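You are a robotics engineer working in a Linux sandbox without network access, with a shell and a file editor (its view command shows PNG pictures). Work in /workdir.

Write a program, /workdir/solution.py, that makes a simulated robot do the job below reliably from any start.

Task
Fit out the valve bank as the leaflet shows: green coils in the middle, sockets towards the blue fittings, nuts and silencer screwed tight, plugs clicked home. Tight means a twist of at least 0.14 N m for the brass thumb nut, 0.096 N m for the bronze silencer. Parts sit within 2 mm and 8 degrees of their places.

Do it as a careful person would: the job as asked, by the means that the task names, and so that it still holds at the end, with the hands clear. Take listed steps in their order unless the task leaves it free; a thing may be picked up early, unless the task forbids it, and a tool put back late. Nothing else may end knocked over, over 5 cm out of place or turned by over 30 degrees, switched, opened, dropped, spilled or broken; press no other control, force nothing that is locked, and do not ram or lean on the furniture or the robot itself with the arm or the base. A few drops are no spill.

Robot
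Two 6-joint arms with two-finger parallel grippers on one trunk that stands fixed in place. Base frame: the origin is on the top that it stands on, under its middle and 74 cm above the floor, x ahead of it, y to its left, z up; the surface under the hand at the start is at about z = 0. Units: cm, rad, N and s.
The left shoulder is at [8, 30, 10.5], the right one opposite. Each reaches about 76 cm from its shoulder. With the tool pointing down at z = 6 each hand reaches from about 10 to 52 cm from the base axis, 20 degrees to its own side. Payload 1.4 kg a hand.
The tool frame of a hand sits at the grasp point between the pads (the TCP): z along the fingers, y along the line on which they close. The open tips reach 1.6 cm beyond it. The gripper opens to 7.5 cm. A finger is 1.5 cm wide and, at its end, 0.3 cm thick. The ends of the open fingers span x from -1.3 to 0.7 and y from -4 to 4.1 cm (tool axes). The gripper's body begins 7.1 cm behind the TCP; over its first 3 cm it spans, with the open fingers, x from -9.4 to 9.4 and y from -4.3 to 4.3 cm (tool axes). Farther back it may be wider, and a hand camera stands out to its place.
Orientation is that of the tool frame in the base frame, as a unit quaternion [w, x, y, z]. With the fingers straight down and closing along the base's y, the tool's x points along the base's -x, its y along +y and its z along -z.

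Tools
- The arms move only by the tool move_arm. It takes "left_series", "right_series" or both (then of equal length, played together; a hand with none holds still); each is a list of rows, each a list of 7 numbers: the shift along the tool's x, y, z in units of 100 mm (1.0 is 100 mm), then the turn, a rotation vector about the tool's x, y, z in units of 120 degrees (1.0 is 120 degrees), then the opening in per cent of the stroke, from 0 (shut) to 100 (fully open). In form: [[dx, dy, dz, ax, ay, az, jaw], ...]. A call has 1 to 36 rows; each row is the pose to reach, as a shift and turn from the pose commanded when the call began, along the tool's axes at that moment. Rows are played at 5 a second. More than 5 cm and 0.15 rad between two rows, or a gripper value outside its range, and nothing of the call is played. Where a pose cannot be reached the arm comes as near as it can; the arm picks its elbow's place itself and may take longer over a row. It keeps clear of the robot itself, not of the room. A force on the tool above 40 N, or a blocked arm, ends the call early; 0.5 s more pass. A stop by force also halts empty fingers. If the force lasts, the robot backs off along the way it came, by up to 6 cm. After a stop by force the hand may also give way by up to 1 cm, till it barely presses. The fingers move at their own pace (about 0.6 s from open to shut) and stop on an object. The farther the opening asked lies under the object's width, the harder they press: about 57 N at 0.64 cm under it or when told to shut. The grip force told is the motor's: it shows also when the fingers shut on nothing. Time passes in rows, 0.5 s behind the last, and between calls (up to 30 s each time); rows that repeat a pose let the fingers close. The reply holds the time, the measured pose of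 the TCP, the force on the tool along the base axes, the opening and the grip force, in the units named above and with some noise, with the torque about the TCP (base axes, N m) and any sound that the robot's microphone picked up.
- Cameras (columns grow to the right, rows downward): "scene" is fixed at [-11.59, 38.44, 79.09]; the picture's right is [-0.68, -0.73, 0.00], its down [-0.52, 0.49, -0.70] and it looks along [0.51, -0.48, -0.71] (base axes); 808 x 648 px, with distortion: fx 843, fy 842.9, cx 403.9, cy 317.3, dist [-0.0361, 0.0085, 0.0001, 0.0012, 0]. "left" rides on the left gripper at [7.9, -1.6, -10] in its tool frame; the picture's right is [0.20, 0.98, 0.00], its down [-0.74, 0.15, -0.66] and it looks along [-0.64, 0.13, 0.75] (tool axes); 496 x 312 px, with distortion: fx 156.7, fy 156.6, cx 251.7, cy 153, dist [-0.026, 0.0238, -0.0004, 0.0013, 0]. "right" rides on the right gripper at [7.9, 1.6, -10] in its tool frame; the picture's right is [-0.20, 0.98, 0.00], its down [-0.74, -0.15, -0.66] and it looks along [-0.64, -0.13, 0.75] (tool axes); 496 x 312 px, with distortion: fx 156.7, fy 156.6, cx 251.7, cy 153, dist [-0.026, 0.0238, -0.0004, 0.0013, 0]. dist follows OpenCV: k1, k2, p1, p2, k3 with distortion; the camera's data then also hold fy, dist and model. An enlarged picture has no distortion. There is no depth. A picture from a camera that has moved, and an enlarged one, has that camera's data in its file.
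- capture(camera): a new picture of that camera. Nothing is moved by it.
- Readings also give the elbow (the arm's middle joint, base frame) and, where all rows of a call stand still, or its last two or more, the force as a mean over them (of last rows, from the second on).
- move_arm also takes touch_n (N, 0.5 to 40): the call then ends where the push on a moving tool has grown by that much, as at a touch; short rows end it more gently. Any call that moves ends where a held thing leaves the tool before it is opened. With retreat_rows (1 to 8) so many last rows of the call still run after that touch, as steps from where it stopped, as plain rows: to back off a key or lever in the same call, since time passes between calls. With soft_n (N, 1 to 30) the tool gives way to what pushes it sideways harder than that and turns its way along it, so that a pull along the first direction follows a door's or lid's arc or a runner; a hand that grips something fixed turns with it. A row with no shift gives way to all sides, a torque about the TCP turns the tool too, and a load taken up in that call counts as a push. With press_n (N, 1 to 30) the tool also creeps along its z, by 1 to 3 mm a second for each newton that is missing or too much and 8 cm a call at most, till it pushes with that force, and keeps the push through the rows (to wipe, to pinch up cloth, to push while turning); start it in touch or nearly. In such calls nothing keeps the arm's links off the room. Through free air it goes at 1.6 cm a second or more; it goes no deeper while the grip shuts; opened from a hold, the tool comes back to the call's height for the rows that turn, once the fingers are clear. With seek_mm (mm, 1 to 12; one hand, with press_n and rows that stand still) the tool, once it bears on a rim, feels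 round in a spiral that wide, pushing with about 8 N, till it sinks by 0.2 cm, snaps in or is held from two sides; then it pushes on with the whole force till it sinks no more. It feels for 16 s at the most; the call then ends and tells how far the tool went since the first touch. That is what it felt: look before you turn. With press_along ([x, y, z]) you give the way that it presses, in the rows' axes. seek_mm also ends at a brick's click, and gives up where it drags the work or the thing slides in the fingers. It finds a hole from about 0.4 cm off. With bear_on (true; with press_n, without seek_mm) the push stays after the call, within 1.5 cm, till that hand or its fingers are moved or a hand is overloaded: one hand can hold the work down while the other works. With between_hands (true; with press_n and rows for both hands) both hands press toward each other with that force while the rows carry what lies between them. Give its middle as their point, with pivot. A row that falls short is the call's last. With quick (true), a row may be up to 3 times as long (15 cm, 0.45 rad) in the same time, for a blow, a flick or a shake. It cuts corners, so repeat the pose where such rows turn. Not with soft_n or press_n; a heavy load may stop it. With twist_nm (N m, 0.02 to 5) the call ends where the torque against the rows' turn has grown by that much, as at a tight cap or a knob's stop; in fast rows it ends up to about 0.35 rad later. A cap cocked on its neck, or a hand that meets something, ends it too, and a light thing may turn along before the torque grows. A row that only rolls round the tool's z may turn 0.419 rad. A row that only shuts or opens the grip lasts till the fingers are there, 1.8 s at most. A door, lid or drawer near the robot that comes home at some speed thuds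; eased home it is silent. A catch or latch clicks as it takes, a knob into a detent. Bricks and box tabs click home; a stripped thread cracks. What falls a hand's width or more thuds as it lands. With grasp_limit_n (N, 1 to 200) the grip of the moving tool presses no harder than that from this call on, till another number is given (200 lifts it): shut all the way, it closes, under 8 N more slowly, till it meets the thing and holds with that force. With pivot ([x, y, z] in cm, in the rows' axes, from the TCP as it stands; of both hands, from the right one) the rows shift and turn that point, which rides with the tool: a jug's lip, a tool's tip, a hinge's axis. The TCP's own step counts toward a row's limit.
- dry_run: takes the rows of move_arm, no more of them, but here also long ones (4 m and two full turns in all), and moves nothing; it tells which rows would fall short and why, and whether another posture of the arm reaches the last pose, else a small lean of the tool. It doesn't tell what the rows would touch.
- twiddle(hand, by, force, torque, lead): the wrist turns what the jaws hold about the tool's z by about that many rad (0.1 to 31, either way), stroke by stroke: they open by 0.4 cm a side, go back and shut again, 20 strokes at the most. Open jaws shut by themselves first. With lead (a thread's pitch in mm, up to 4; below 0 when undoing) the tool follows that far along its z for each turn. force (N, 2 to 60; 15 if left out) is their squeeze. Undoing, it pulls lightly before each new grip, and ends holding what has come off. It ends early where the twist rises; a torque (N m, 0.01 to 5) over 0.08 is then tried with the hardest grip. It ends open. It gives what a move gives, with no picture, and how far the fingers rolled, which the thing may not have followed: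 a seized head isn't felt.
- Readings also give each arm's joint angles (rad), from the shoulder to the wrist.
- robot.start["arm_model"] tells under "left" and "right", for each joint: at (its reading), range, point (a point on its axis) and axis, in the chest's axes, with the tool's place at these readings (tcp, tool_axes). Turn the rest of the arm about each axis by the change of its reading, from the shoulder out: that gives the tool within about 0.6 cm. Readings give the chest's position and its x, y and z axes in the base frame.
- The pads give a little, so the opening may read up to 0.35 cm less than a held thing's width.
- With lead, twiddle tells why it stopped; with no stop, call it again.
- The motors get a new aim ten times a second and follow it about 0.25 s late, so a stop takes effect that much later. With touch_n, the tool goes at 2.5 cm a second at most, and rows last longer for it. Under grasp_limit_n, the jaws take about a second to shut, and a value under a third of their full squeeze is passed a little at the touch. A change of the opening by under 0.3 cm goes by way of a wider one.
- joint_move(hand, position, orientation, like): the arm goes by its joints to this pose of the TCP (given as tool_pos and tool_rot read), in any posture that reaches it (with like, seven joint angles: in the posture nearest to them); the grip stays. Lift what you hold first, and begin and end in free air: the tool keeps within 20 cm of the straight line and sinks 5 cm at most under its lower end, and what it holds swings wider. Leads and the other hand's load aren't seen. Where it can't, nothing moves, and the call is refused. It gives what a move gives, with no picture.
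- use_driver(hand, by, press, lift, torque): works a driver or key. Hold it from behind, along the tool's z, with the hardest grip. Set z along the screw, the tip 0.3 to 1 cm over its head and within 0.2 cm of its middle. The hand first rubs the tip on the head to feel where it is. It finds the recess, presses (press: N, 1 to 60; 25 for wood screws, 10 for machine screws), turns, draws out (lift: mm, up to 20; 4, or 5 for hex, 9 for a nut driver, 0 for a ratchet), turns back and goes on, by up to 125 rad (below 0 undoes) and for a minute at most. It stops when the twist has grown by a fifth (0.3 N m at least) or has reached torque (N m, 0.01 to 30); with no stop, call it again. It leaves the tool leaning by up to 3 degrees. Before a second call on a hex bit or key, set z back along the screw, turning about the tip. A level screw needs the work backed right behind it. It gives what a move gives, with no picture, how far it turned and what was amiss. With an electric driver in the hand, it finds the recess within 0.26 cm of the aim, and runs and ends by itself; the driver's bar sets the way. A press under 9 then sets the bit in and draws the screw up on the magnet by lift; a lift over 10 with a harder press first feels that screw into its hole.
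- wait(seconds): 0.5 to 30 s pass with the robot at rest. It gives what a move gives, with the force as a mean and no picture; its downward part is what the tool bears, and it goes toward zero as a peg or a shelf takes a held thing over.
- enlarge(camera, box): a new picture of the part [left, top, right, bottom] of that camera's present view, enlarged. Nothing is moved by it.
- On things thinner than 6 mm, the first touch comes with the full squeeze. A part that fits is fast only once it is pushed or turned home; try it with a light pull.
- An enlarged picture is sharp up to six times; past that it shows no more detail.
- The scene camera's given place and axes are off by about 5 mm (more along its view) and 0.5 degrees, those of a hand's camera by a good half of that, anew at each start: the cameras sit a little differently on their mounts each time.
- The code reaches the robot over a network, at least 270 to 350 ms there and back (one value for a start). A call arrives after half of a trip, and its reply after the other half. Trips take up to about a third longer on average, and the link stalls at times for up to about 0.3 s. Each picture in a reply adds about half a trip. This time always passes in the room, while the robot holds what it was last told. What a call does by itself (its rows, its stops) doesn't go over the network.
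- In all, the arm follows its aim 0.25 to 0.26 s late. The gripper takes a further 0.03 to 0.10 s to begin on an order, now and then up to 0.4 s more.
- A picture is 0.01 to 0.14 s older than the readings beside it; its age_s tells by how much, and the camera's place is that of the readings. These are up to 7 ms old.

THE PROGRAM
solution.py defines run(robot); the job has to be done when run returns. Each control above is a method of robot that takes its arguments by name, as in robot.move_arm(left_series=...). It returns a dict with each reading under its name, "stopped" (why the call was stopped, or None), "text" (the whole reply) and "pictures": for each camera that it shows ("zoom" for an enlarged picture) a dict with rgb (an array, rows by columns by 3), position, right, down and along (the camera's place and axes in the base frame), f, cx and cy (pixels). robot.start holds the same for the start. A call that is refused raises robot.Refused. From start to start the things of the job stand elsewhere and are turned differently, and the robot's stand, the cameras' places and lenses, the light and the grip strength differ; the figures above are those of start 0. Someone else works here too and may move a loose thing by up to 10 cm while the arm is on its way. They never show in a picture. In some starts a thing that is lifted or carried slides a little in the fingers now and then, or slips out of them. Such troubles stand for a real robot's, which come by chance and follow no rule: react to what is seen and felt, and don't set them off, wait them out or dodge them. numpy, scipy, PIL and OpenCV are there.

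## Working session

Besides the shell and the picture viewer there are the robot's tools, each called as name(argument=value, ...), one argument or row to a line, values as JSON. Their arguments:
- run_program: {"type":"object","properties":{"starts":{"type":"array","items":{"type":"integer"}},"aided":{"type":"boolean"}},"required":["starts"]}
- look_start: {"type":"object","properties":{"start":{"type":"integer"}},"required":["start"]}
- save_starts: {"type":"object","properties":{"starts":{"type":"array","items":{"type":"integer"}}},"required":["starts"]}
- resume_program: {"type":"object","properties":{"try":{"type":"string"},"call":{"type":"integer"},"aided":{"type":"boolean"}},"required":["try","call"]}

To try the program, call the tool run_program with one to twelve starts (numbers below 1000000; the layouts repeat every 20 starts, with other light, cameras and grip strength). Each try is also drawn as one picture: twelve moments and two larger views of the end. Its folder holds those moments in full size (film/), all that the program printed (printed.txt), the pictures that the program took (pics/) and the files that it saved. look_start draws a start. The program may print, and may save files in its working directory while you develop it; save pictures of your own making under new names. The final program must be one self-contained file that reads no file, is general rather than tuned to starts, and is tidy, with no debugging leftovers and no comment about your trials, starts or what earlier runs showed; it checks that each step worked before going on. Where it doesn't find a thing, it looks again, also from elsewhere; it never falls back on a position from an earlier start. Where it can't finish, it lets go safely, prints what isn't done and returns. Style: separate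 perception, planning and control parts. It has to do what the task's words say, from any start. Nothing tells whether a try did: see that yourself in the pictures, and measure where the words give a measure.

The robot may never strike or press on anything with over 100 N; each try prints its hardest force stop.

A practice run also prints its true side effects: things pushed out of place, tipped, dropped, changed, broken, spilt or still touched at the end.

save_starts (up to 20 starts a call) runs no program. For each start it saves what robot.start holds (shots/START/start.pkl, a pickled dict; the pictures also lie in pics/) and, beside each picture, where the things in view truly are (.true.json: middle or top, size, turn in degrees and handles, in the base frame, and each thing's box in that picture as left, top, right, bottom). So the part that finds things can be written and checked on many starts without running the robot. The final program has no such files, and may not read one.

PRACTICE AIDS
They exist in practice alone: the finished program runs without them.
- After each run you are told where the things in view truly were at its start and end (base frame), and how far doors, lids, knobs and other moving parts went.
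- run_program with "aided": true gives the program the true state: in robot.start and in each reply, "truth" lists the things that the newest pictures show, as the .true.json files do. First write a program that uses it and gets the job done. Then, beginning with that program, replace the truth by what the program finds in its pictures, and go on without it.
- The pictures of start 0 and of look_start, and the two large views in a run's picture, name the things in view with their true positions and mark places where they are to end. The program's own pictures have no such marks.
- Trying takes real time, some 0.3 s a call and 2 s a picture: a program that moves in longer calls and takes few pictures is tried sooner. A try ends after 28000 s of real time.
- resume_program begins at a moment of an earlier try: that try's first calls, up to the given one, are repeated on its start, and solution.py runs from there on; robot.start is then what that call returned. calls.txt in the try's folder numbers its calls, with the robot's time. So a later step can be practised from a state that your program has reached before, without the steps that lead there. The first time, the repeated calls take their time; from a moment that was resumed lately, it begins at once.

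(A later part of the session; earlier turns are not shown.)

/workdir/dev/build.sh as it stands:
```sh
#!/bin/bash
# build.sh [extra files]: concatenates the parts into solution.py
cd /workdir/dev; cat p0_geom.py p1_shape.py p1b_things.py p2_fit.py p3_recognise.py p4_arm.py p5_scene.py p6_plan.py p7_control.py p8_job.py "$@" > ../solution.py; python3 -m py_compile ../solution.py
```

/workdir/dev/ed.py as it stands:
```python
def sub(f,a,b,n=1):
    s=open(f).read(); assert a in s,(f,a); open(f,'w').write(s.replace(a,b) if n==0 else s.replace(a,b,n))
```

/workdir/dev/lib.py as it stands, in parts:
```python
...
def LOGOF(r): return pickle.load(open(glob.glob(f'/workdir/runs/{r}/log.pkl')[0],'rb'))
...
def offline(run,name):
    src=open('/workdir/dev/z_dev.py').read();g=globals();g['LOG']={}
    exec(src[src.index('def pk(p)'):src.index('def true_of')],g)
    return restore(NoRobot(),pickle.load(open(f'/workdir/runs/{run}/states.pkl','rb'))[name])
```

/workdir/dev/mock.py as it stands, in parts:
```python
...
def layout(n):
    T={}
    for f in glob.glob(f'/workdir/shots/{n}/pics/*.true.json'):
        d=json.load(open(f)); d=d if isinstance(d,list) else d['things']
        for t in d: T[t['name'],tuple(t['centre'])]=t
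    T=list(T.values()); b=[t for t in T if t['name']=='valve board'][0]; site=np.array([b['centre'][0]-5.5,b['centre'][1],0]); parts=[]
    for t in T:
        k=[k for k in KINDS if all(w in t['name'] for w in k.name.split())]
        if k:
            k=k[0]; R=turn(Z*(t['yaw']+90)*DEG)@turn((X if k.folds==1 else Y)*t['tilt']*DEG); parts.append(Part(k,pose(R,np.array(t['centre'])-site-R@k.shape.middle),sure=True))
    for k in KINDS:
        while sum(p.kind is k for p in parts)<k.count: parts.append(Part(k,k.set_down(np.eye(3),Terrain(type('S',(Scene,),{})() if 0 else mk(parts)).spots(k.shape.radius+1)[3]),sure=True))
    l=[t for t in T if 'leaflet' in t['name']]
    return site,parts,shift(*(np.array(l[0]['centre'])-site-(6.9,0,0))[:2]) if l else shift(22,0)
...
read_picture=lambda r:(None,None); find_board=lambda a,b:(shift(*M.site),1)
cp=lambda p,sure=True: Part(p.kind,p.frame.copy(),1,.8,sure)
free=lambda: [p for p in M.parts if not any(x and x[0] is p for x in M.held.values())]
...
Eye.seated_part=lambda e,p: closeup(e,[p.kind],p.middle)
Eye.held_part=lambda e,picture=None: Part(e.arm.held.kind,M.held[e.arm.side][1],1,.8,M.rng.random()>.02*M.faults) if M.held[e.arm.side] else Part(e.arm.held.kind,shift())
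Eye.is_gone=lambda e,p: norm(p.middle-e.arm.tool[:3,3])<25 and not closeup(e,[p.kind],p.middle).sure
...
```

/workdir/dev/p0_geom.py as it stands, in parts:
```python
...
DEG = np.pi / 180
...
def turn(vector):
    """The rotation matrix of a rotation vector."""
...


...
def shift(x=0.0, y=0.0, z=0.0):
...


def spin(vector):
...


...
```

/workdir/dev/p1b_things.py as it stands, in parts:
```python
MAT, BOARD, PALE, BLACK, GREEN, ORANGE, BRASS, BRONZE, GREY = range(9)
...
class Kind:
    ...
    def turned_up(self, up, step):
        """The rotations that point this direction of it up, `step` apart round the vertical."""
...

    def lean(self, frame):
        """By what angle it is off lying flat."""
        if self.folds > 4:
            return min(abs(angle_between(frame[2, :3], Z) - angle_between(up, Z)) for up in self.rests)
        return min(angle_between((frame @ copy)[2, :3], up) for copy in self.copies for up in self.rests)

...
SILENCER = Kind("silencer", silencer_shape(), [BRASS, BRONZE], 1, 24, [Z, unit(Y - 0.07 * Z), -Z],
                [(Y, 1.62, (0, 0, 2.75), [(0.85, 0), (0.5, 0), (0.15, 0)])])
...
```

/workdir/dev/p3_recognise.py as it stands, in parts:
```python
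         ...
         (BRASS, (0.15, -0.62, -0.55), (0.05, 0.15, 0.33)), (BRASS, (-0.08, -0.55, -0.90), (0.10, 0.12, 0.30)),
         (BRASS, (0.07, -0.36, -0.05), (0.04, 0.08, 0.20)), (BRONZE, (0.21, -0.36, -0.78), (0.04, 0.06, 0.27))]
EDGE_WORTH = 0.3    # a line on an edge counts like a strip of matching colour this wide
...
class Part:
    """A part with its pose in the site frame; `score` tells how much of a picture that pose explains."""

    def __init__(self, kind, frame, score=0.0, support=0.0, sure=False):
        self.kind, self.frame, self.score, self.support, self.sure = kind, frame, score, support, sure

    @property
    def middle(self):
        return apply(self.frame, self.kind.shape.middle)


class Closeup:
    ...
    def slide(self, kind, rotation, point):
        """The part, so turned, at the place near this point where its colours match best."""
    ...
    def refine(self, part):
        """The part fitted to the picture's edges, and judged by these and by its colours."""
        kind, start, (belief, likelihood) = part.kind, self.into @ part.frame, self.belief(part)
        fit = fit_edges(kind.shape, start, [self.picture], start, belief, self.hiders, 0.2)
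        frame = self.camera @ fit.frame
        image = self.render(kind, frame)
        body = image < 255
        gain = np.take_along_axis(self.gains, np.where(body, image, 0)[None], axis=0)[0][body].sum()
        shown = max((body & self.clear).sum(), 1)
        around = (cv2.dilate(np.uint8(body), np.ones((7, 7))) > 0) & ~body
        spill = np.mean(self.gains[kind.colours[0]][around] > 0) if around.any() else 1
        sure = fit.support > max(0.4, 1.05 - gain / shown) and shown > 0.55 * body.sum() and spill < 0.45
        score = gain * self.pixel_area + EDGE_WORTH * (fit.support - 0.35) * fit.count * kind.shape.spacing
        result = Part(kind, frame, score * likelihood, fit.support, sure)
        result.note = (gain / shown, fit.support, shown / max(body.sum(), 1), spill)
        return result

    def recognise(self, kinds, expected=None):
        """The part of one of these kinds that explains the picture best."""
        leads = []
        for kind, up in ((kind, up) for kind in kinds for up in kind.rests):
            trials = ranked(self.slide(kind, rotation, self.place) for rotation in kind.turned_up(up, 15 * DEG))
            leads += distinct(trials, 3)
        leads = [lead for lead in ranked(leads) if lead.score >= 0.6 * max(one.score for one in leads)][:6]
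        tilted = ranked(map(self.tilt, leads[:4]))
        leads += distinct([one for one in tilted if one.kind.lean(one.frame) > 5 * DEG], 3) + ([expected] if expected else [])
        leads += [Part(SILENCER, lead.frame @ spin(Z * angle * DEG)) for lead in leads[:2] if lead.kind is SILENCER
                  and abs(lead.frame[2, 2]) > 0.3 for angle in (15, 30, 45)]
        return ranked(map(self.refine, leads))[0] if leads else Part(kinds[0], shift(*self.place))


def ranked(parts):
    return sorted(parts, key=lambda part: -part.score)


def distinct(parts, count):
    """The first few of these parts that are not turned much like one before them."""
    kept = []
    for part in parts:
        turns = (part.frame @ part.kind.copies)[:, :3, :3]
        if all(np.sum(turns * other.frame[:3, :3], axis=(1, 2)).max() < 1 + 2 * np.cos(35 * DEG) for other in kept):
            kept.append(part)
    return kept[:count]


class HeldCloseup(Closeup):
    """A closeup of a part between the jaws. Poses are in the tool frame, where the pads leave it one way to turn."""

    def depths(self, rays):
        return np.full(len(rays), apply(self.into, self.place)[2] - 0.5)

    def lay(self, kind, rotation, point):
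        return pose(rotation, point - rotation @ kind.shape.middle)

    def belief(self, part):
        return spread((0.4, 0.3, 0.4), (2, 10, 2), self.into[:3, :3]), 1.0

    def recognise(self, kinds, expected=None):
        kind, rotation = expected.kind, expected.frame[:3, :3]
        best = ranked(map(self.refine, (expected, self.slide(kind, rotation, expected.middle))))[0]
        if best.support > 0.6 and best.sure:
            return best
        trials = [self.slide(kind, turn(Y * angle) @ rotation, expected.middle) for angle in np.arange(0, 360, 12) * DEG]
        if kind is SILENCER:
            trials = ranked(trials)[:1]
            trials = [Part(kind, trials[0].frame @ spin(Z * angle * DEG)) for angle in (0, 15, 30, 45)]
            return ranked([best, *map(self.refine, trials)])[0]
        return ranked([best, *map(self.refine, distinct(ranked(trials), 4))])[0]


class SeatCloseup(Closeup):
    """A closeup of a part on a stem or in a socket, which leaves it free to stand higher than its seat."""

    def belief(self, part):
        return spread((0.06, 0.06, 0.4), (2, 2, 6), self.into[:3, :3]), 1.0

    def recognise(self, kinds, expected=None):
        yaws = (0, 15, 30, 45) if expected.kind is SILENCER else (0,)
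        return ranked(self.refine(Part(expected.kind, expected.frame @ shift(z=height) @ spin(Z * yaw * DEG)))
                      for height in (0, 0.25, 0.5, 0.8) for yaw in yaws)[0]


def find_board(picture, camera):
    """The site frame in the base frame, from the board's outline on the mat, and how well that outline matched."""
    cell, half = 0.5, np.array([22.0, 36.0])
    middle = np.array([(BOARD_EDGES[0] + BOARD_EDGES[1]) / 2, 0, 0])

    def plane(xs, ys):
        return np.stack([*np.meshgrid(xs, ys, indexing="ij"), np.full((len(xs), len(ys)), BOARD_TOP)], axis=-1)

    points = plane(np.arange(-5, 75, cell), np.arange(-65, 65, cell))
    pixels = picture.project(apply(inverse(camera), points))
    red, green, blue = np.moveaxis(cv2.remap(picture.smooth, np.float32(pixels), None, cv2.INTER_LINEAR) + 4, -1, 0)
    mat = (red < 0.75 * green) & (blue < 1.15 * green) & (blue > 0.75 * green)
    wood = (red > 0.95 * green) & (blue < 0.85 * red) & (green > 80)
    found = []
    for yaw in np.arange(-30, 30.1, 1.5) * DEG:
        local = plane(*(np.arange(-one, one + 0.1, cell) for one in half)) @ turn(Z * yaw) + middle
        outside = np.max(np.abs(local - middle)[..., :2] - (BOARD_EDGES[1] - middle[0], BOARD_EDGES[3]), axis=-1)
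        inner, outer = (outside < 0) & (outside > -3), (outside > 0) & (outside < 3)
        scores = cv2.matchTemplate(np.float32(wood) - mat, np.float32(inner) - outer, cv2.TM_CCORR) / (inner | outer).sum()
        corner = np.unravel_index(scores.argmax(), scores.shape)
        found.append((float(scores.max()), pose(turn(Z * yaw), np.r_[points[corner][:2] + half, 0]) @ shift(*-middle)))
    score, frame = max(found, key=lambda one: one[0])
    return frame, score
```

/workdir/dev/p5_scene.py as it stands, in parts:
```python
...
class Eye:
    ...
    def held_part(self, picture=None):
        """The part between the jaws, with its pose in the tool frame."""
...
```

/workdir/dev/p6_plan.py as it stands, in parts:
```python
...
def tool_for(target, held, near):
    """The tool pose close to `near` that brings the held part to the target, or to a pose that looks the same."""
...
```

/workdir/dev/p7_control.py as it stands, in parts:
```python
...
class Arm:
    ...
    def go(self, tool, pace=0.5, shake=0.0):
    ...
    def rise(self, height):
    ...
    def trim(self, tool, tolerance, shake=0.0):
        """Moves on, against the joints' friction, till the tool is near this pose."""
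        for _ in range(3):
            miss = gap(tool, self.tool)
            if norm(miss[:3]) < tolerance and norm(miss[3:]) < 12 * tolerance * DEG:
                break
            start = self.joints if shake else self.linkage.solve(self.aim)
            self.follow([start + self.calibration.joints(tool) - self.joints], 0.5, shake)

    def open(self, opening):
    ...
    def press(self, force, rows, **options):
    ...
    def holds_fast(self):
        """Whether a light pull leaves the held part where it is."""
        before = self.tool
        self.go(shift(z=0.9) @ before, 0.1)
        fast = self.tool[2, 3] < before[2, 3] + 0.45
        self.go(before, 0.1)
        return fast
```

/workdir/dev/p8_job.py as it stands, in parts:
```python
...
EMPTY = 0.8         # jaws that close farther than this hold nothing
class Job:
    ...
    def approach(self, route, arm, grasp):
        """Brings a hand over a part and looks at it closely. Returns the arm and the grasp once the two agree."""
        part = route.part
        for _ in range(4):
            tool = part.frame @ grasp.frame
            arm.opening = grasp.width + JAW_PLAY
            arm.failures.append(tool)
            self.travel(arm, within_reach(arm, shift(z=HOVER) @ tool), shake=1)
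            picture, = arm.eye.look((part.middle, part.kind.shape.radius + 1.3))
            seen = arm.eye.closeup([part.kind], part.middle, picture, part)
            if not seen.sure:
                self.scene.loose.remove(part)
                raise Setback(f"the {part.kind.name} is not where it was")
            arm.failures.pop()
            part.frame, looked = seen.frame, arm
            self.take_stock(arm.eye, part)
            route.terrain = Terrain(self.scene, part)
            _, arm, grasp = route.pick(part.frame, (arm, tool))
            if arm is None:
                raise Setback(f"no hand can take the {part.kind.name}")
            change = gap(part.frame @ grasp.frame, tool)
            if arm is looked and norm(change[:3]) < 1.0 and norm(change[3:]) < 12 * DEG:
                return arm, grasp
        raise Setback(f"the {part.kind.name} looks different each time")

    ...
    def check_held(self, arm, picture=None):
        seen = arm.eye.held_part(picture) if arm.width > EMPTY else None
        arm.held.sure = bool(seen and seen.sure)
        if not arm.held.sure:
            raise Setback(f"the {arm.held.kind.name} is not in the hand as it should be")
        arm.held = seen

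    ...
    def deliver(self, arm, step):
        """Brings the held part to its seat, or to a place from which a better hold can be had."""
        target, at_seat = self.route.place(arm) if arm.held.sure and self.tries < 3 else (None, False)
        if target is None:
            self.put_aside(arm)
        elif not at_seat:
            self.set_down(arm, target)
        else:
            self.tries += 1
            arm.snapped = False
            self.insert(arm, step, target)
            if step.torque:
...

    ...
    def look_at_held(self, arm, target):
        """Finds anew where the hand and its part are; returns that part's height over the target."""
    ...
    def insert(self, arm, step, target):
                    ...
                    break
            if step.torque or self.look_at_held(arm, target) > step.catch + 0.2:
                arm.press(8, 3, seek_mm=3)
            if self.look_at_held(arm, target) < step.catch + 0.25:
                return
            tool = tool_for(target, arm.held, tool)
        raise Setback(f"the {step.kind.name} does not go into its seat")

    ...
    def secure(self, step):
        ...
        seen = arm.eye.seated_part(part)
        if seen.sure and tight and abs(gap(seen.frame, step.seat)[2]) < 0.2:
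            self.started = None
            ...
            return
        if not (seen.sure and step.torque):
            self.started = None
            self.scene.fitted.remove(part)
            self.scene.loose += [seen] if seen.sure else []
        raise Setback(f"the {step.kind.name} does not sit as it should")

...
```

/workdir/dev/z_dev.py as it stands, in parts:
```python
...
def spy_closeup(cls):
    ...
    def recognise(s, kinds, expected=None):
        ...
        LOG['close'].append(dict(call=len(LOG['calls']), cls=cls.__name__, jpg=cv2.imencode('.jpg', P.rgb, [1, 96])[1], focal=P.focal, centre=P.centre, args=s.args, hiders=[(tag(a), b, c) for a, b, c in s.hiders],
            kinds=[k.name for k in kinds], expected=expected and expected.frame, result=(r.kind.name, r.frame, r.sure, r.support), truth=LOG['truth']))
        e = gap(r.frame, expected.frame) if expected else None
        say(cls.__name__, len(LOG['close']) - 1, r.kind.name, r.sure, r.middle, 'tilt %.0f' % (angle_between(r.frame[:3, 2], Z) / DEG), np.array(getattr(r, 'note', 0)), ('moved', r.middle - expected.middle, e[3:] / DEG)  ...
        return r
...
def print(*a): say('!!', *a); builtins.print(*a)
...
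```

```bash
cd /workdir/dev; python3 - <<'E'
from ed import sub
sub('p3_recognise.py','''         (BRASS, (0.07, -0.36, -0.05), (0.04, 0.08, 0.20)), (BRONZE, (0.21, -0.36, -0.78), (0.04, 0.06, 0.27))]''',
'''         (BRASS, (0.07, -0.36, -0.05), (0.04, 0.08, 0.20)), (BRONZE, (0.21, -0.36, -0.78), (0.04, 0.06, 0.27)),
         (BRASS, (0.21, -0.85, -2.10), (0.05, 0.22, 0.40)), (ORANGE, (0.60, -1.00, -1.95), (0.07, 0.35, 0.30)),
         (ORANGE, (0.24, -0.05, -0.20), (0.04, 0.08, 0.35))]''')
sub('p3_recognise.py','''    """A part with its pose in the site frame; `score` tells how much of a picture that pose explains."""

    def __init__(self, kind, frame, score=0.0, support=0.0, sure=False):
        self.kind, self.frame, self.score, self.support, self.sure = kind, frame, score, support, sure
''','''    """A part with its pose in the site frame, and how well a picture bears that pose out.

    `score` is how much of the picture it explains, `support` the share of its lines that lie on edges, and `match`
    how well the colours agree, from -1 to 1.
    """

    def __init__(self, kind, frame, score=0.0, support=0.0, match=0.0):
        self.kind, self.frame, self.score, self.support, self.match = kind, frame, score, support, match

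    @property
    def sure(self):
        """Whether the picture alone is proof of it."""
        return self.support > max(0.4, 1.05 - self.match)

    @property
    def likely(self):
        """Whether the picture is proof enough where such a part is expected."""
        return self.support > max(0.33, 0.55 - 0.5 * self.match)
''')
sub('p3_recognise.py','''        sure = fit.support > max(0.4, 1.05 - gain / shown) and shown > 0.55 * body.sum() and spill < 0.45
        score = gain * self.pixel_area + EDGE_WORTH * (fit.support - 0.35) * fit.count * kind.shape.spacing
        result = Part(kind, frame, score * likelihood, fit.support, sure)
        result.note = (gain / shown, fit.support, shown / max(body.sum(), 1), spill)
        return result
''','''        score = gain * self.pixel_area + EDGE_WORTH * (fit.support - 0.35) * fit.count * kind.shape.spacing
        match = gain / max(shown, 0.7 * body.sum()) - 2 * max(spill - 0.3, 0)
        return Part(kind, frame, score * likelihood, fit.support * min(2 * shown / max(body.sum(), 1), 1), match)

    def best(self, leads):
        return max(map(self.refine, leads), key=lambda part: part.score, default=None)
''')
s=open('p3_recognise.py').read()
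a=s.index('    def recognise(self, kinds, expected=None):\n        """The part of one'); b=s.index('def ranked(parts)')
s=s[:a]+'''    def recognise(self, kinds, expected=None):
        """The part of one of these kinds that explains the picture best: lying flat if it can, else turned any way."""
        leads = []
        for kind, up in ((kind, up) for kind in kinds for up in kind.rests):
            trials = ranked(self.slide(kind, rotation, self.place) for rotation in kind.turned_up(up, 15 * DEG))
            leads += distinct(trials, 3)
        leads = [lead for lead in ranked(leads) if lead.score >= 0.6 * max(one.score for one in leads)][:6]
        if not leads:
            return Part(kinds[0], shift(*self.place))
        tilted = [part for part in ranked(map(self.tilt, leads[:4])) if part.kind.lean(part.frame) > 5 * DEG]
        found = self.best(variants(leads + distinct(tilted, 3)) + ([expected] if expected else []))
        if found.support > 0.66 or found.match < 0.2:
            return found
        trials = ranked(self.slide(found.kind, rotation, found.middle) for rotation in found.kind.attitudes)
        found = ranked([found, self.best(variants(distinct(trials[:120], 20, 20 * DEG)))])[0]
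        for _ in range(2):
            turned = [turn(axis * 10 * DEG) @ found.frame[:3, :3] for axis in (X, -X, Y, -Y, Z, -Z)]
            found = ranked([found, self.best(self.slide(found.kind, one, found.middle) for one in turned)])[0]
        return found


'''+s[b:]
a=s.index('def distinct('); b=s.index('class HeldCloseup')
s=s[:a]+'''def distinct(parts, count, angle=35 * DEG):
    """The first few of these parts that are not turned much like one before them."""
    kept = []
    for part in parts:
        turns = (part.frame @ part.kind.copies)[:, :3, :3]
        if all(np.sum(turns * other.frame[:3, :3], axis=(1, 2)).max() < 1 + 2 * np.cos(angle) for other in kept):
            kept.append(part)
    return kept[:count]


def variants(parts):
    """These parts, with each way in which a silencer's hexagon can stand."""
    return [Part(part.kind, part.frame @ spin(Z * yaw * DEG)) for part in parts
            for yaw in ((0, 15, 30, 45) if part.kind is SILENCER else (0,))]


'''+s[b:]
a=s.index("        kind, rotation = expected.kind, expected.frame[:3, :3]"); b=s.index('class SeatCloseup')
s=s[:a]+'''        kind, rotation = expected.kind, expected.frame[:3, :3]
        found = self.best(variants([expected, self.slide(kind, rotation, expected.middle)]))
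        if found.support > 0.62 and found.likely:
            return found
        trials = [self.slide(kind, turn(Y * angle) @ rotation, expected.middle) for angle in np.arange(0, 360, 12) * DEG]
        other = self.best(variants(distinct(ranked(trials), 5, 20 * DEG)))
        return other if other.score > found.score + 0.2 * abs(found.score) or not found.likely else found


'''+s[b:]
a=s.index("        yaws = (0, 15, 30, 45) if expected"); b=s.index('def find_board')
s=s[:a]+'''        return self.best(variants(Part(expected.kind, expected.frame @ shift(z=height)) for height in (0, 0.25, 0.5, 0.8)))


'''+s[b:]
open('p3_recognise.py','w').write(s)
sub('p1b_things.py','''    def lean(self, frame):''','''    @functools.cached_property
    def attitudes(self):
        """Rotations, evenly spread, of which no two look alike."""
        step = (30 if self.folds == 1 else 18) * DEG
        slants = np.arange(step / 2, np.pi, step)
        return [turn(Z * yaw) @ turn(Y * slant) @ turn(Z * twist) for slant in slants
                for yaw in np.linspace(0, 2 * np.pi, round(2 * np.pi * np.sin(slant) / step), endpoint=False)
                for twist in np.arange(0, 2 * np.pi / self.folds - 1e-3, step)]

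    def lean(self, frame):''')
sub('z_dev.py',"np.array(getattr(r, 'note', 0))","np.array([r.match, r.support])")
sub('z_dev.py',"r.kind.name, r.sure, r.middle","r.kind.name, int(r.likely) + int(r.sure), r.middle")
sub('z_dev.py',"result=(r.kind.name, r.frame, r.sure, r.support)","result=(r.kind.name, r.frame, r.likely, r.support)")
E
cat t5.py
```

```text
from lib import *
V=pickle.load(open('views8.pkl','rb'));G=gripper_shape(7.5);D={}
KN={'black valve coil':BLACK_COIL,'green valve coil':GREEN_COIL,'brass thumb nut':NUT,'orange indicator plug':PLUG,'bronze silencer':SILENCER}
OB=[];ims=[];n=0;E=[];rng=np.random.default_rng(0);t0=time.time()
for s,h,i,fr,M in V:
    if s not in D: D[s]=pickle.load(open(f'../runs/008_start{s}/log.pkl','rb'))
    o=D[s][4][i];c=D[s][2];W=RP(o[2])[0];hid=[(G,inverse(M),.35),(BOARD_SHAPE,fr,-.15)];cam=inverse(fr)
    cv=W.paint(W.canvas(255),BOARD_SHAPE,fr);W.paint(cv,G,inverse(M));white=np.median(W.smooth[cv==BOARD],0);white*=165/white.mean()
    T=[(t,np.array(t['centre'])-[c[0]-5.5,c[1],0]) for t in D[s][3] if t['name'] in KN]
    for z in o[3]:
        P=RP(z)[0];t,p=min(T,key=lambda t:norm(P.project(apply(fr,t[1]))-P.size/2));k=KN[t['name']]
        ks=[NUT,SILENCER] if k in(NUT,SILENCER) else [k]
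        cu=Closeup(P,cam,white,p+rng.normal(0,.4,3)*[1,1,0],max(x.shape.radius for x in ks)+1,hid);r=cu.recognise(ks);n+=1
        tilt=angle_between(r.frame[:3,2],Z)/DEG;e=r.middle-p;dy=wrap(heading(r.frame[:3,0])-(t['yaw']+90)*DEG,2*np.pi/k.folds)/DEG if t['tilt']<5 and k.folds<9 else 0
        bad=r.kind is not k or abs(tilt-t['tilt'])>10 or norm(e)>.6 or abs(dy)>6
        if not hasattr(r,"note"): continue
        if not bad: E.append(np.r_[e,dy,r.note]);OB.append((k.name,r.frame,P,fr,hid,t["tilt"]))
        if (bad and r.note[2]>.55) or (not r.sure and r.note[2]>.55) or 5<t["tilt"]<85:
            print(len(ims),s,i,k.name,'->',r.kind.name,'BAD' if bad else '',r.sure,'tilt %d/%d'%(tilt,t['tilt']),e,'%.0f'%dy,np.array(r.note))
            im=draw(P,[(r.kind.shape,fr@r.frame)],1,hid,.7)[6:306,98:398];cv2.putText(im,str(len(ims)),(5,20),0,.7,(255,255,255),2);ims.append(cv2.resize(im,(250,250),interpolation=cv2.INTER_AREA))
E=np.array(E);print(n,len(E),(time.time()-t0)/n,E.mean(0),E.std(0),np.percentile(E,5,axis=0));sheet(ims[:30],6)
```

```bash
cd /workdir/dev; python3 - <<'E'
from ed import sub
sub('p8_job.py','''            if not seen.sure:
                self.scene.loose.remove(part)''','''            if not seen.likely:
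                self.scene.loose.remove(part)''')
sub('p8_job.py','''        seen = arm.eye.held_part(picture) if arm.width > EMPTY else None
        arm.held.sure = bool(seen and seen.sure)
        if not arm.held.sure:
            raise''','''        seen = arm.eye.held_part(picture) if arm.width > EMPTY else None
        if not (seen and seen.likely):
            arm.held.support = 0.0
            raise''')
sub('p8_job.py','if arm.held.sure and self.tries','if arm.held.likely and self.tries')
sub('p8_job.py','if seen.sure and tight and','if seen.likely and tight and')
sub('p8_job.py','if not (seen.sure and step.torque)','if not (seen.likely and step.torque)')
sub('p8_job.py','[seen] if seen.sure else []','[seen] if seen.likely else []')
sub('p8_job.py','''            if step.torque or self.look_at_held(arm, target) > step.catch + 0.2:
                arm.press(8, 3, seek_mm=3)
            if self.look_at_held(arm, target) < step.catch + 0.25:
                return
            tool = tool_for(target, arm.held, tool)
''','''            if self.look_at_held(arm, target) < step.catch + 0.16:
                return
            arm.press(8, 3, seek_mm=3 + attempt)
            if self.look_at_held(arm, target) < step.catch + 0.2:
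                return
            tool = tool_for(target, arm.held, tool)
            if arm.tool[2, 3] - tool[2, 3] > step.depth - 0.2:
                arm.rise(0.6)
                arm.trim(shift(z=step.depth + 0.3) @ tool, 0.08, shake=1)
''')
sub('p8_job.py','''        for _ in range(3):
            height = arm.tool[2, 3] - tool[2, 3]''','''        for attempt in range(3):
            height = arm.tool[2, 3] - tool[2, 3]''')
sub('p7_control.py','''        self.go(shift(z=0.9) @ before, 0.1)
        fast = self.tool[2, 3] < before[2, 3] + 0.45
        self.go(before, 0.1)
        return fast
''','''        for pull in (0.9, 1.6):
            self.go(shift(z=pull) @ before, 0.1)
            risen = self.tool[2, 3] - before[2, 3]
            if not 0.12 < risen < 0.45:
                break
        self.go(before, 0.1)
        return risen < 0.35
''')
sub('t5.py','''        if not hasattr(r,"note"): continue
''','''        r.note=(r.match,r.support,1 if r.support>.25 else 0)
''')
sub('mock.py','''b=[t for t in T if t['name']=='valve board'][0]; site=np.array([b['centre'][0]-5.5,b['centre'][1],0]); parts=[]''',
'''parts=[]
    site=[np.array([t['centre'][0]+dx,t['centre'][1]+dy,0]) for nm,dx,dy in (('valve board',-5.5,0),('valve manifold',.7,0),('grey work shirt',-3.4,44.6),('blue work shirt',-2.2,-46.3)) for t in T if t['name']==nm][0]''')
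s=open('mock.py').read().replace(',sure=True))',',1,.8,1))').replace("Part(p.kind,p.frame.copy(),1,.8,sure)","Part(p.kind,p.frame.copy(),1,.8,1)").replace("1,.8,M.rng.random()>.02*M.faults)","1,.8*(M.rng.random()>.02*M.faults),1)")
open('mock.py','w').write(s)
E
./build.sh z_dev.py; (nice python3 mock.py 0 2 3 4 5 6 7 9 10 11 12 13 14 15 16 17 18 19 > /tmp/mock_all.txt 2>&1 &) ; ls ../runs/008_start0; time python3 t5.py
```

```text
calls.txt
film.png
log.pkl
printed.txt
solution.py
0 2 4 plug -> plug  False tilt 0/0 [ 0.08  0.05 -0.  ] 2 [0.17 0.29 1.  ]
1 4 1 black coil -> black coil  False tilt 1/0 [ 0.02 -0.03  0.05] -1 [0.31 0.54 1.  ]
2 10 4 plug -> plug  True tilt 72/74 [-0.11  0.29  0.31] 0 [0.67 0.65 1.  ]
3 13 2 green coil -> green coil  False tilt 0/0 [0.2  0.55 0.02] -0 [0.38 0.49 1.  ]
4 13 4 plug -> plug BAD False tilt 48/90 [0.24 0.25 0.63] 0 [0.34 0.33 1.  ]
5 16 1 black coil -> black coil  False tilt 0/0 [0.03 0.06 0.04] -0 [0.34 0.65 1.  ]
6 16 4 nut -> nut  True tilt 43/43 [-0.17  0.    0.06] 0 [0.8  0.67 1.  ]
7 19 4 plug -> plug  True tilt 66/69 [-0.05  0.02  0.09] 0 [0.58 0.7  1.  ]
104 95 0.6002336259071643 [0.05 0.04 0.02 0.09 0.72 0.71 0.99] [0.07 0.09 0.04 0.68 0.15 0.09 0.1 ] [-0.04 -0.03 -0.02 -0.79  0.45  0.62  1.  ]
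real	1m2.988s
user	1m2.023s
sys	0m0.617s
```

run_program(
  starts=[8,9,12,3],
  aided=true,
)

```text
start 8: the program ran to its end; ended at 1573 s after 774 calls; force stops 0; side effects: none; picture: runs/023_start8/film.png
truly, at the start (base frame, cm): black valve coil middle [29.9, 21.0, 3.0], turned -90.0 degrees; green valve coil middle [29.9, 27.5, 3.0], turned -90.0 degrees; green valve coil middle [41.4, 21.0, 3.0], turned -90.0 degrees; black valve coil middle [41.4, 27.5, 3.0], turned -90.0 degrees; brass thumb nut middle [51.2, -21.2, 0.7], turned -174.0 degrees; brass thumb nut middle [38.7, -5.2, 2.2], turned -79.0 degrees; brass thumb nut middle [38.2, 9.8, 2.2], turned -1.0 degrees; brass thumb nut middle [46.9, -16.3, 2.2], turned -101.0 degrees; orange indicator plug middle [40.3, -24.4, 3.2], turned -136.0 degrees; orange indicator plug middle [38.1, -19.8, 3.2], turned -105.0 degrees; orange indicator plug middle [23.3, -16.9, 3.2], turned 7.0 degrees; orange indicator plug middle [48.3, -6.3, 3.2], turned -158.0 degrees; bronze silencer middle [45.4, -24.0, 3.3], turned -87.0 degrees; grey work shirt middle [33.8, -42.1, 4.6], its own corners (two of the hem, then the upper outer ends) [[43.3, -46.3, 0.2], [40.4, -44.5, 0.2], [43.5, -38.2, 3.1], [43.3, -39.4, 0.4]], the middle of its top edge [28.0, -39.9, 8.0], 12% lying open; blue work shirt middle [32.6, 48.8, 4.4], its own corners (two of the hem, then the upper outer ends) [[23.3, 48.0, 0.3], [33.6, 50.5, 0.2], [24.5, 36.4, 1.2], [25.8, 54.7, 0.1]], the middle of its top edge [43.4, 45.6, 0.5], 12% lying open; valve board middle [35.9, 2.5, 1.4], turned -90.0 degrees
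truly, at the end (base frame, cm): black valve coil middle [30.7, 12.9, 5.5], turned -90.0 degrees; green valve coil middle [30.7, 2.4, 5.5], turned -90.0 degrees; green valve coil middle [30.7, 7.7, 5.5], turned -91.0 degrees; black valve coil middle [30.7, -2.7, 5.5], turned -91.0 degrees; brass thumb nut middle [32.1, -2.7, 7.7], turned -114.0 degrees; brass thumb nut middle [32.2, 7.7, 7.7], turned -151.0 degrees; brass thumb nut middle [32.2, 12.9, 7.7], turned 32.0 degrees; brass thumb nut middle [32.2, 2.5, 7.7], turned -43.0 degrees; orange indicator plug middle [29.0, 7.7, 6.3], turned -89.0 degrees; orange indicator plug middle [29.0, 2.4, 6.3], turned 180.0 degrees; orange indicator plug middle [29.0, 12.9, 6.3], turned 89.0 degrees; orange indicator plug middle [28.9, -2.7, 6.3], turned -178.0 degrees; bronze silencer middle [32.1, -8.1, 5.0], turned -90.0 degrees; grey work shirt middle [33.8, -42.1, 4.6], its own corners (two of the hem, then the upper outer ends) [[43.3, -46.3, 0.2], [40.4, -44.5, 0.2], [43.5, -38.2, 3.1], [43.3, -39.4, 0.4]], the middle of its top edge [28.0, -39.9, 8.0], 12% lying open; blue work shirt middle [32.6, 48.8, 4.4], its own corners (two of the hem, then the upper outer ends) [[23.3, 48.0, 0.3], [33.6, 50.5, 0.2], [24.5, 36.4, 1.2], [25.8, 54.7, 0.1]], the middle of its top edge [43.4, 45.6, 0.5], 12% lying open; valve manifold middle [29.8, 2.5, 4.8], turned -90.0 degrees
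nut 2: the nut looks different each time
plug 1: the plug looks different each time
The valve bank is fitted out.

start 9: the program ran to its end; ended at 1423 s after 723 calls; force stops 0; side effects: none; picture: runs/023_start9/film.png
truly, at the start (base frame, cm): black valve coil middle [23.0, 19.5, 3.0], turned -109.0 degrees; green valve coil middle [24.9, 27.5, 3.0], turned -90.0 degrees; green valve coil middle [36.4, 21.0, 3.0], turned -90.0 degrees; black valve coil middle [44.1, 24.9, 3.0], turned 24.0 degrees; brass thumb nut middle [44.5, 31.7, 0.7], turned -81.0 degrees; brass thumb nut middle [37.0, -12.1, 2.2], turned 123.0 degrees; brass thumb nut middle [36.3, 6.5, 2.2], turned 71.0 degrees; brass thumb nut middle [38.6, 0.6, 2.2], turned 93.0 degrees; orange indicator plug middle [32.9, -7.6, 3.2], turned -19.0 degrees; orange indicator plug middle [13.2, -22.5, 1.7], turned -142.0 degrees; orange indicator plug middle [18.6, -15.9, 3.2], turned -89.0 degrees; orange indicator plug middle [32.0, 9.8, 3.2], turned -71.0 degrees; bronze silencer middle [39.9, -20.2, 3.3], turned -136.0 degrees; grey work shirt middle [28.8, -42.1, 4.6], its own corners (two of the hem, then the upper outer ends) [[38.3, -46.3, 0.2], [35.4, -44.5, 0.2], [38.5, -38.2, 3.1], [38.3, -39.4, 0.4]], the middle of its top edge [23.0, -39.9, 8.0], 12% lying open; blue work shirt middle [27.6, 48.8, 4.4], its own corners (two of the hem, then the upper outer ends) [[18.3, 48.0, 0.3], [28.6, 50.5, 0.2], [19.5, 36.4, 1.2], [20.8, 54.7, 0.1]], the middle of its top edge [38.4, 45.6, 0.5], 12% lying open; valve board middle [30.9, 2.5, 1.4], turned -90.0 degrees
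truly, at the end (base frame, cm): black valve coil middle [25.6, -2.7, 5.5], turned -89.0 degrees; green valve coil middle [25.6, 7.7, 5.5], turned -90.0 degrees; green valve coil middle [25.6, 2.5, 5.5], turned -90.0 degrees; black valve coil middle [25.6, 12.9, 5.5], turned -90.0 degrees; brass thumb nut middle [27.1, -2.7, 7.7], turned -155.0 degrees; brass thumb nut middle [27.1, 2.5, 7.7], turned -9.0 degrees; brass thumb nut middle [27.1, 12.9, 7.7], turned 86.0 degrees; brass thumb nut middle [27.1, 7.7, 7.7], turned -149.0 degrees; orange indicator plug middle [23.9, 7.7, 6.4], turned 0.0 degrees; orange indicator plug middle [13.3, -22.5, 1.7], turned -141.0 degrees; orange indicator plug middle [23.8, 12.9, 6.3], turned -2.0 degrees; orange indicator plug middle [23.8, 2.5, 6.4], turned -90.0 degrees; bronze silencer middle [39.9, -20.2, 3.3], turned -136.0 degrees; grey work shirt middle [28.8, -42.1, 4.6], its own corners (two of the hem, then the upper outer ends) [[38.3, -46.3, 0.2], [35.4, -44.5, 0.2], [38.5, -38.2, 3.1], [38.3, -39.4, 0.4]], the middle of its top edge [23.0, -39.9, 8.0], 12% lying open; blue work shirt middle [27.6, 48.8, 4.4], its own corners (two of the hem, then the upper outer ends) [[18.3, 48.0, 0.3], [28.6, 50.5, 0.2], [19.5, 36.4, 1.2], [20.8, 54.7, 0.1]], the middle of its top edge [38.4, 45.6, 0.5], 12% lying open; valve manifold middle [24.7, 2.5, 4.8], turned -90.0 degrees
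plug 3: the right arm did not get there: it fell short
plug 3: the right arm did not get there: it fell short
plug 4: the right arm did not get there: it fell short
plug 4: the right arm did not get there: it fell short
plug 4: the left arm did not get there: it fell short
plug 4: the left arm did not get there: stopped in row 2 (left hand): the arm was blocked (arm near the other arm); the commanded pose is now the measured one
plug 4: the left arm did not get there: it fell short
plug 4: the right arm did not get there: it fell short
plug 4: the left arm did not get there: it fell short
plug 4: the right arm did not get there: it fell short
plug 4: the left arm did not get there: it fell short
plug 4: the right arm did not get there: it fell short
plug 4: the left arm did not get there: it fell short
plug 4: the right arm did not get there: it fell short
plug 4: the right arm did not get there: it fell short
Not done: plug 4, silencer.

start 12: the program ran to its end; ended at 1613 s after 837 calls; force stops 0; side effects: none; picture: runs/023_start12/film.png
truly, at the start (base frame, cm): black valve coil middle [24.9, 16.0, 3.0], turned -90.0 degrees; green valve coil middle [21.4, 23.6, 3.0], turned 92.0 degrees; green valve coil middle [41.9, 13.6, 3.0], turned 173.0 degrees; black valve coil middle [36.4, 22.5, 3.0], turned -90.0 degrees; brass thumb nut middle [43.5, 5.0, 2.2], turned -151.0 degrees; brass thumb nut middle [43.6, -14.6, 2.2], turned -61.0 degrees; brass thumb nut middle [40.9, -5.9, 2.2], turned 44.0 degrees; brass thumb nut middle [33.6, -10.8, 2.2], turned 28.0 degrees; orange indicator plug middle [45.6, -23.9, 1.7], turned -3.0 degrees; orange indicator plug middle [15.2, -19.1, 1.1], turned 1.0 degrees; orange indicator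 plug middle [16.4, -31.4, 1.7], turned -107.0 degrees; orange indicator plug middle [34.3, -25.7, 3.2], turned 30.0 degrees; bronze silencer middle [33.6, 3.0, 3.3], turned -7.0 degrees; blue work shirt middle [27.6, 43.8, 4.4], its own corners (two of the hem, then the upper outer ends) [[18.3, 43.0, 0.3], [28.6, 45.5, 0.2], [19.5, 31.4, 1.2], [20.8, 49.7, 0.1]], the middle of its top edge [38.4, 40.6, 0.5], 12% lying open; grey work shirt middle [28.8, -47.1, 4.6], its own corners (two of the hem, then the upper outer ends) [[38.3, -51.3, 0.2], [35.4, -49.5, 0.2], [38.5, -43.2, 3.1], [38.3, -44.4, 0.4]], the middle of its top edge [23.0, -44.9, 8.0], 12% lying open; valve board middle [30.9, -2.5, 1.4], turned -90.0 degrees
truly, at the end (base frame, cm): black valve coil middle [25.6, -7.7, 5.5], turned -90.0 degrees; green valve coil middle [25.6, -2.5, 5.5], turned -90.0 degrees; green valve coil middle [25.6, 2.7, 5.5], turned -91.0 degrees; black valve coil middle [25.6, 7.9, 5.5], turned -90.0 degrees; brass thumb nut middle [27.1, 7.9, 7.7], turned 133.0 degrees; brass thumb nut middle [27.1, -7.7, 7.7], turned 159.0 degrees; brass thumb nut middle [27.1, -2.5, 7.7], turned -11.0 degrees; brass thumb nut middle [27.1, 2.7, 7.7], turned 53.0 degrees; orange indicator plug middle [23.9, 2.7, 6.3], turned 2.0 degrees; orange indicator plug middle [23.9, -2.6, 6.3], turned -89.0 degrees; orange indicator plug middle [23.8, -7.7, 6.3], turned 0.0 degrees; orange indicator plug middle [23.8, 7.9, 6.4], turned 0.0 degrees; bronze silencer middle [27.0, -13.1, 5.0], turned 45.0 degrees; blue work shirt middle [27.6, 43.8, 4.4], its own corners (two of the hem, then the upper outer ends) [[18.3, 43.0, 0.3], [28.6, 45.5, 0.2], [19.5, 31.4, 1.2], [20.8, 49.7, 0.1]], the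 middle of its top edge [38.4, 40.6, 0.5], 12% lying open; grey work shirt middle [28.7, -47.1, 4.6], its own corners (two of the hem, then the upper outer ends) [[38.3, -51.3, 0.2], [35.4, -49.5, 0.2], [38.5, -43.2, 3.0], [38.3, -44.5, 0.4]], the middle of its top edge [22.8, -44.8, 7.7], 12% lying open; valve manifold middle [24.7, -2.5, 4.8], turned -90.0 degrees
nut 2: the nut is not where it was
plug 3: the right arm did not get there: it fell short
plug 3: the right arm did not get there: it fell short
plug 3: the right arm did not get there: it fell short
plug 3: the right arm did not get there: it fell short
plug 4: the right arm did not get there: it fell short
plug 4: the right arm did not get there: it fell short
plug 4: the right arm did not get there: it fell short
plug 4: the right arm did not get there: it fell short
plug 4: the right arm did not get there: it fell short
plug 4: the right arm did not get there: it fell short
The valve bank is fitted out.

start 3: the program ran to its end; ended at 1541 s after 774 calls; force stops 0; side effects: none; picture: runs/023_start3/film.png
truly, at the start (base frame, cm): black valve coil middle [29.9, 21.0, 3.0], turned -90.0 degrees; green valve coil middle [25.4, 29.2, 3.0], turned 144.0 degrees; green valve coil middle [41.4, 21.0, 3.0], turned -90.0 degrees; black valve coil middle [41.4, 27.5, 3.0], turned -90.0 degrees; brass thumb nut middle [43.0, 4.2, 2.2], turned -132.0 degrees; brass thumb nut middle [50.2, -17.2, 0.7], turned 110.0 degrees; brass thumb nut middle [38.7, -22.9, 2.2], turned -115.0 degrees; brass thumb nut middle [40.8, 12.7, 2.2], turned -71.0 degrees; orange indicator plug middle [47.6, -5.8, 3.2], turned -168.0 degrees; orange indicator plug middle [24.1, -27.7, 1.7],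 turned 6.0 degrees; orange indicator plug middle [47.5, -28.9, 1.1], turned 6.0 degrees; orange indicator plug middle [30.8, -23.3, 3.2], turned -170.0 degrees; bronze silencer middle [20.0, -14.1, 1.8], turned -5.0 degrees; grey work shirt middle [33.8, -42.1, 4.6], its own corners (two of the hem, then the upper outer ends) [[43.3, -46.3, 0.2], [40.4, -44.5, 0.2], [43.5, -38.2, 3.1], [43.3, -39.4, 0.4]], the middle of its top edge [28.0, -39.9, 8.0], 12% lying open; blue work shirt middle [32.6, 48.8, 4.4], its own corners (two of the hem, then the upper outer ends) [[23.3, 48.0, 0.3], [33.6, 50.5, 0.2], [24.5, 36.4, 1.2], [25.8, 54.7, 0.1]], the middle of its top edge [43.4, 45.6, 0.5], 12% lying open; valve leaflet middle [62.2, 15.0, 13.3], turned -89.0 degrees
truly, at the end (base frame, cm): black valve coil middle [30.7, 12.9, 5.5], turned -91.0 degrees; green valve coil middle [30.6, 2.5, 5.5], turned -91.0 degrees; green valve coil middle [30.6, 7.7, 5.5], turned -91.0 degrees; black valve coil middle [30.6, -2.7, 5.5], turned -90.0 degrees; brass thumb nut middle [32.1, 7.7, 7.7], turned -7.0 degrees; brass thumb nut middle [32.1, -2.7, 7.7], turned -5.0 degrees; brass thumb nut middle [32.1, 2.5, 7.7], turned -101.0 degrees; brass thumb nut middle [32.1, 12.9, 7.7], turned -60.0 degrees; orange indicator plug middle [28.9, 2.5, 6.3], turned -179.0 degrees; orange indicator plug middle [28.9, 12.9, 6.3], turned 90.0 degrees; orange indicator plug middle [28.9, -2.7, 6.4], turned 180.0 degrees; orange indicator plug middle [28.9, 7.7, 6.3], turned 92.0 degrees; bronze silencer middle [32.1, -8.1, 5.0], turned -87.0 degrees; grey work shirt middle [33.8, -42.1, 4.6], its own corners (two of the hem, then the upper outer ends) [[43.3, -46.3, 0.2], [40.4, -44.5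, 0.2], [43.5, -38.2, 3.1], [43.3, -39.4, 0.4]], the middle of its top edge [28.0, -39.9, 8.0], 12% lying open; blue work shirt middle [32.6, 48.8, 4.4], its own corners (two of the hem, then the upper outer ends) [[23.3, 48.0, 0.3], [33.6, 50.5, 0.2], [24.5, 36.4, 1.2], [25.8, 54.7, 0.1]], the middle of its top edge [43.4, 45.6, 0.5], 12% lying open; valve manifold middle [29.7, 2.5, 4.8], turned -90.0 degrees
plug 1: the plug does not sit as it should
The valve bank is fitted out.
```

```bash
cd /workdir/dev; cat /tmp/mock_all.txt | grep -v "fitted out" | cut -c1-220; cat > t16.py <<'E'
from lib import *
for r in sys.argv[1:]:
    L=LOGOF(r); print(r); n=0
    for i,side,q0,Q,q1,T,F,w in L['marks']:
        if np.abs(Q[-1]-q1).max()>.08 and 'press_n' not in L['calls'][i-2][1] and 'twist_nm' not in L['calls'][i-2][1]:
            n+=1
            if n<9: print(i,side,'from',q0,'goal',Q[-1],'got',q1,'at',T[:3,3],F,[l[:150] for l in L['calls'][i-2][2]['text'].split('\n') if not l.startswith(('left','right','chest','t:'))])
E
python3 t16.py 023_start9 023_start12 | sed 's/  */ /g'
```

```text
== 2 t 1196 cpu 61 done 13 downs 5 aside 0 cost>2: ['3.32', '3.33', '3.39'] {}
== 3 t 1207 cpu 51 done 13 downs 3 aside 0 cost>2: ['3.09', '3.33', '3.41'] {}
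== 4 t 1143 cpu 55 done 13 downs 4 aside 0 cost>2: ['3.19', '3.49', '3.50'] {}
== 5 t 1101 cpu 47 done 13 downs 2 aside 0 cost>2: ['3.19', '3.49', '3.60'] {}
== 6 t 1150 cpu 49 done 13 downs 2 aside 0 cost>2: ['3.03', '3.33', '3.35'] {}
== 7 t 1153 cpu 45 done 13 downs 1 aside 0 cost>2: ['3.60'] {}
== 9 t 1052 cpu 41 done 13 downs 0 aside 0 cost>2: [] {}
== 10 t 1120 cpu 49 done 13 downs 3 aside 0 cost>2: ['3.02', '3.08', '3.32'] {}
== 11 t 1108 cpu 46 done 13 downs 2 aside 0 cost>2: ['3.21', '3.51', '3.57'] {}
== 12 t 1102 cpu 47 done 13 downs 2 aside 0 cost>2: ['3.20', '3.50', '3.55'] {}
== 13 t 1079 cpu 46 done 13 downs 1 aside 0 cost>2: ['15.9', '16.2'] {}
== 14 t 1260 cpu 57 done 13 downs 4 aside 0 cost>2: [] {}
== 15 t 1187 cpu 54 done 13 downs 5 aside 0 cost>2: ['3.33', '4.44', '4.74'] {}
== 16 t 1108 cpu 48 done 13 downs 2 aside 0 cost>2: ['19.1', '19.4', '19.6'] {(7, 'hit board'): 0.51}
== 17 t 1163 cpu 52 done 13 downs 5 aside 0 cost>2: ['3.57', '40.3', '40.6'] {(11, 'hit board'): 0.13, (12, 'hit leaflet'): 0.09, (12, 'hit board'): 0.31}
== 18 t 1233 cpu 52 done 13 downs 4 aside 0 cost>2: ['3.05', '3.35', '3.53'] {}
== 19 t 1073 cpu 42 done 13 downs 1 aside 0 cost>2: ['38.9', '39.2'] {(11, 'hit leaflet'): 0.08}
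023_start9
576 right from [ 1.16 -0.59 2.31 1.43 0.02 -1.14] goal [ 1.16 -0.55 2.43 1.29 0.02 -1.16] got [ 1.16 -0.58 2.31 1.43 0.02 -1.14] at [-12.05 -25.32 4.72] [0.8, -0.5, 0.9] []
581 right from [ 1.15 -0.6 2.12 1.61 0.03 -1.15] goal [ 0.47 -0.66 2.29 1.53 0.03 1.3 ] got [ 1.16 -0.59 2.12 1.62 0.03 -1.15] at [-11.8 -25.01 9.72] [-0.1, 1.0, -0.9] []
631 right from [-0.43 -0.03 1.21 1.72 0.03 -0.08] goal [ 1.18 -0.59 2.23 1.51 0.02 -1.13] got [ 1.06 -0.54 2.15 1.54 0.02 -1.04] at [-10.96 -24.98 8.28] [0.8, -0.5, 0.6] []
636 right from [ 1.05 -0.53 1.96 1.72 0.03 -1.04] goal [ 0.44 -0.66 2.26 1.55 0.03 1.27] got [ 0.99 -0.54 1.99 1.71 0.03 -0.78] at [-11.63 -26.15 12.41] [-0.4, 3.4, 2.6] []
646 left from [-1.49 0.73 0.91 1.03 -0.28 -0.49] goal [-1.5 0.74 1.01 0.91 -0.29 -0.5 ] got [-1.49 0.73 0.91 1.03 -0.28 -0.49] at [-12.53 -24.34 4.62] [0.5, -2.3, 1.7] []
651 left from [-1.49 0.73 0.75 1.18 -0.29 -0.49] goal [-1.35 0.93 0.46 1.47 0.47 1.1 ] got [-1.49 0.73 0.75 1.19 -0.29 -0.49] at [-12.43 -24.12 8.4 ] [0.1, -1.2, 1.0] ['stops so far: 1', 'stopped in row 2 (left hand): the arm was blocked (arm near the other arm); the commanded pose is now the measured one']
653 left from [-1.49 0.73 0.75 1.19 -0.29 -0.49] goal [-1.48 0.78 0.48 1.42 -0.29 -0.49] got [-1.49 0.73 0.75 1.19 -0.29 -0.49] at [-12.4 -24.12 8.32] [0.1, -1.3, 0.9] ['stops so far: 1']
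655 left from [-1.49 0.73 0.75 1.19 -0.29 -0.49] goal [-1.29 0.89 0.58 1.54 0.24 -1.93] got [-1.49 0.73 0.75 1.19 -0.29 -0.49] at [-12.4 -24.11 8.3 ] [-0.3, -1.7, 0.7] ['stops so far: 1']
023_start12
589 right from [-0.2 -0.2 2.14 1.44 0.01 0.14] goal [-0.21 -0.14 2.24 1.27 0.01 0.14] got [-0.2 -0.2 2.14 1.44 0.02 0.14] at [ -8.88 -28.89 5.19] [1.3, 0.6, 1.0] []
594 right from [-0.2 -0.25 1.98 1.65 0.01 0.14] goal [ 0.68 -0.17 2.2 1.52 0.32 -0.47] got [-0.02 -0.23 2.02 1.63 0.07 0.02] at [ -9.32 -28.55 9.16] [-0.7, -0.8, 1.2] []
604 right from [ 1.71 -0.63 2.37 1.45 0.79 1.74] goal [ 1.7 -0.61 2.49 1.29 0.79 1.72] got [ 1.7 -0.63 2.43 1.37 0.79 1.72] at [-11.69 -16.55 3.67] [-1.1, -0.2, 0.9] ['4.07 times; it has an f, cx and cy of its own']
606 right from [ 1.7 -0.63 2.43 1.37 0.79 1.72] goal [ 1.69 -0.59 2.56 1.19 0.79 1.71] got [ 1.7 -0.63 2.43 1.37 0.79 1.72] at [-11.69 -16.58 3.55] [-2.2, 0.5, 2.5] []
611 right from [ 1.69 -0.66 2.24 1.59 0.79 1.71] goal [ 2.23 -0.21 2.45 1.37 0.63 -0.76] got [ 1.83 -0.55 2.28 1.53 0.74 1.13] at [-12.9 -18.05 6.86] [-2.5, 1.4, 2.8] []
681 right from [0.95 0.24 1.4 1.42 0.07 0.99] goal [-1.25 0.01 2.26 1.53 -0.38 0.52] got [-1.26 -0.04 2.21 1.63 -0.38 0.52] at [ -9.12 -29.64 8.15] [0.7, -0.6, 3.1] []
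682 right from [-1.26 -0.04 2.21 1.63 -0.38 0.52] goal [-1.4 -0.16 2.15 1.76 -0.52 0.19] got [-1.34 -0.09 2.19 1.72 -0.46 0.32] at [ -9.13 -29.77 10.23] [1.1, -0.2, -0.6] []
683 right from [-1.34 -0.09 2.19 1.72 -0.46 0.32] goal [-1.4 -0.16 2.15 1.76 -0.52 0.19] got [-1.34 -0.09 2.17 1.71 -0.52 0.34] at [ -8.01 -30.51 10.68] [4.9, -5.6, 3.4] []
```

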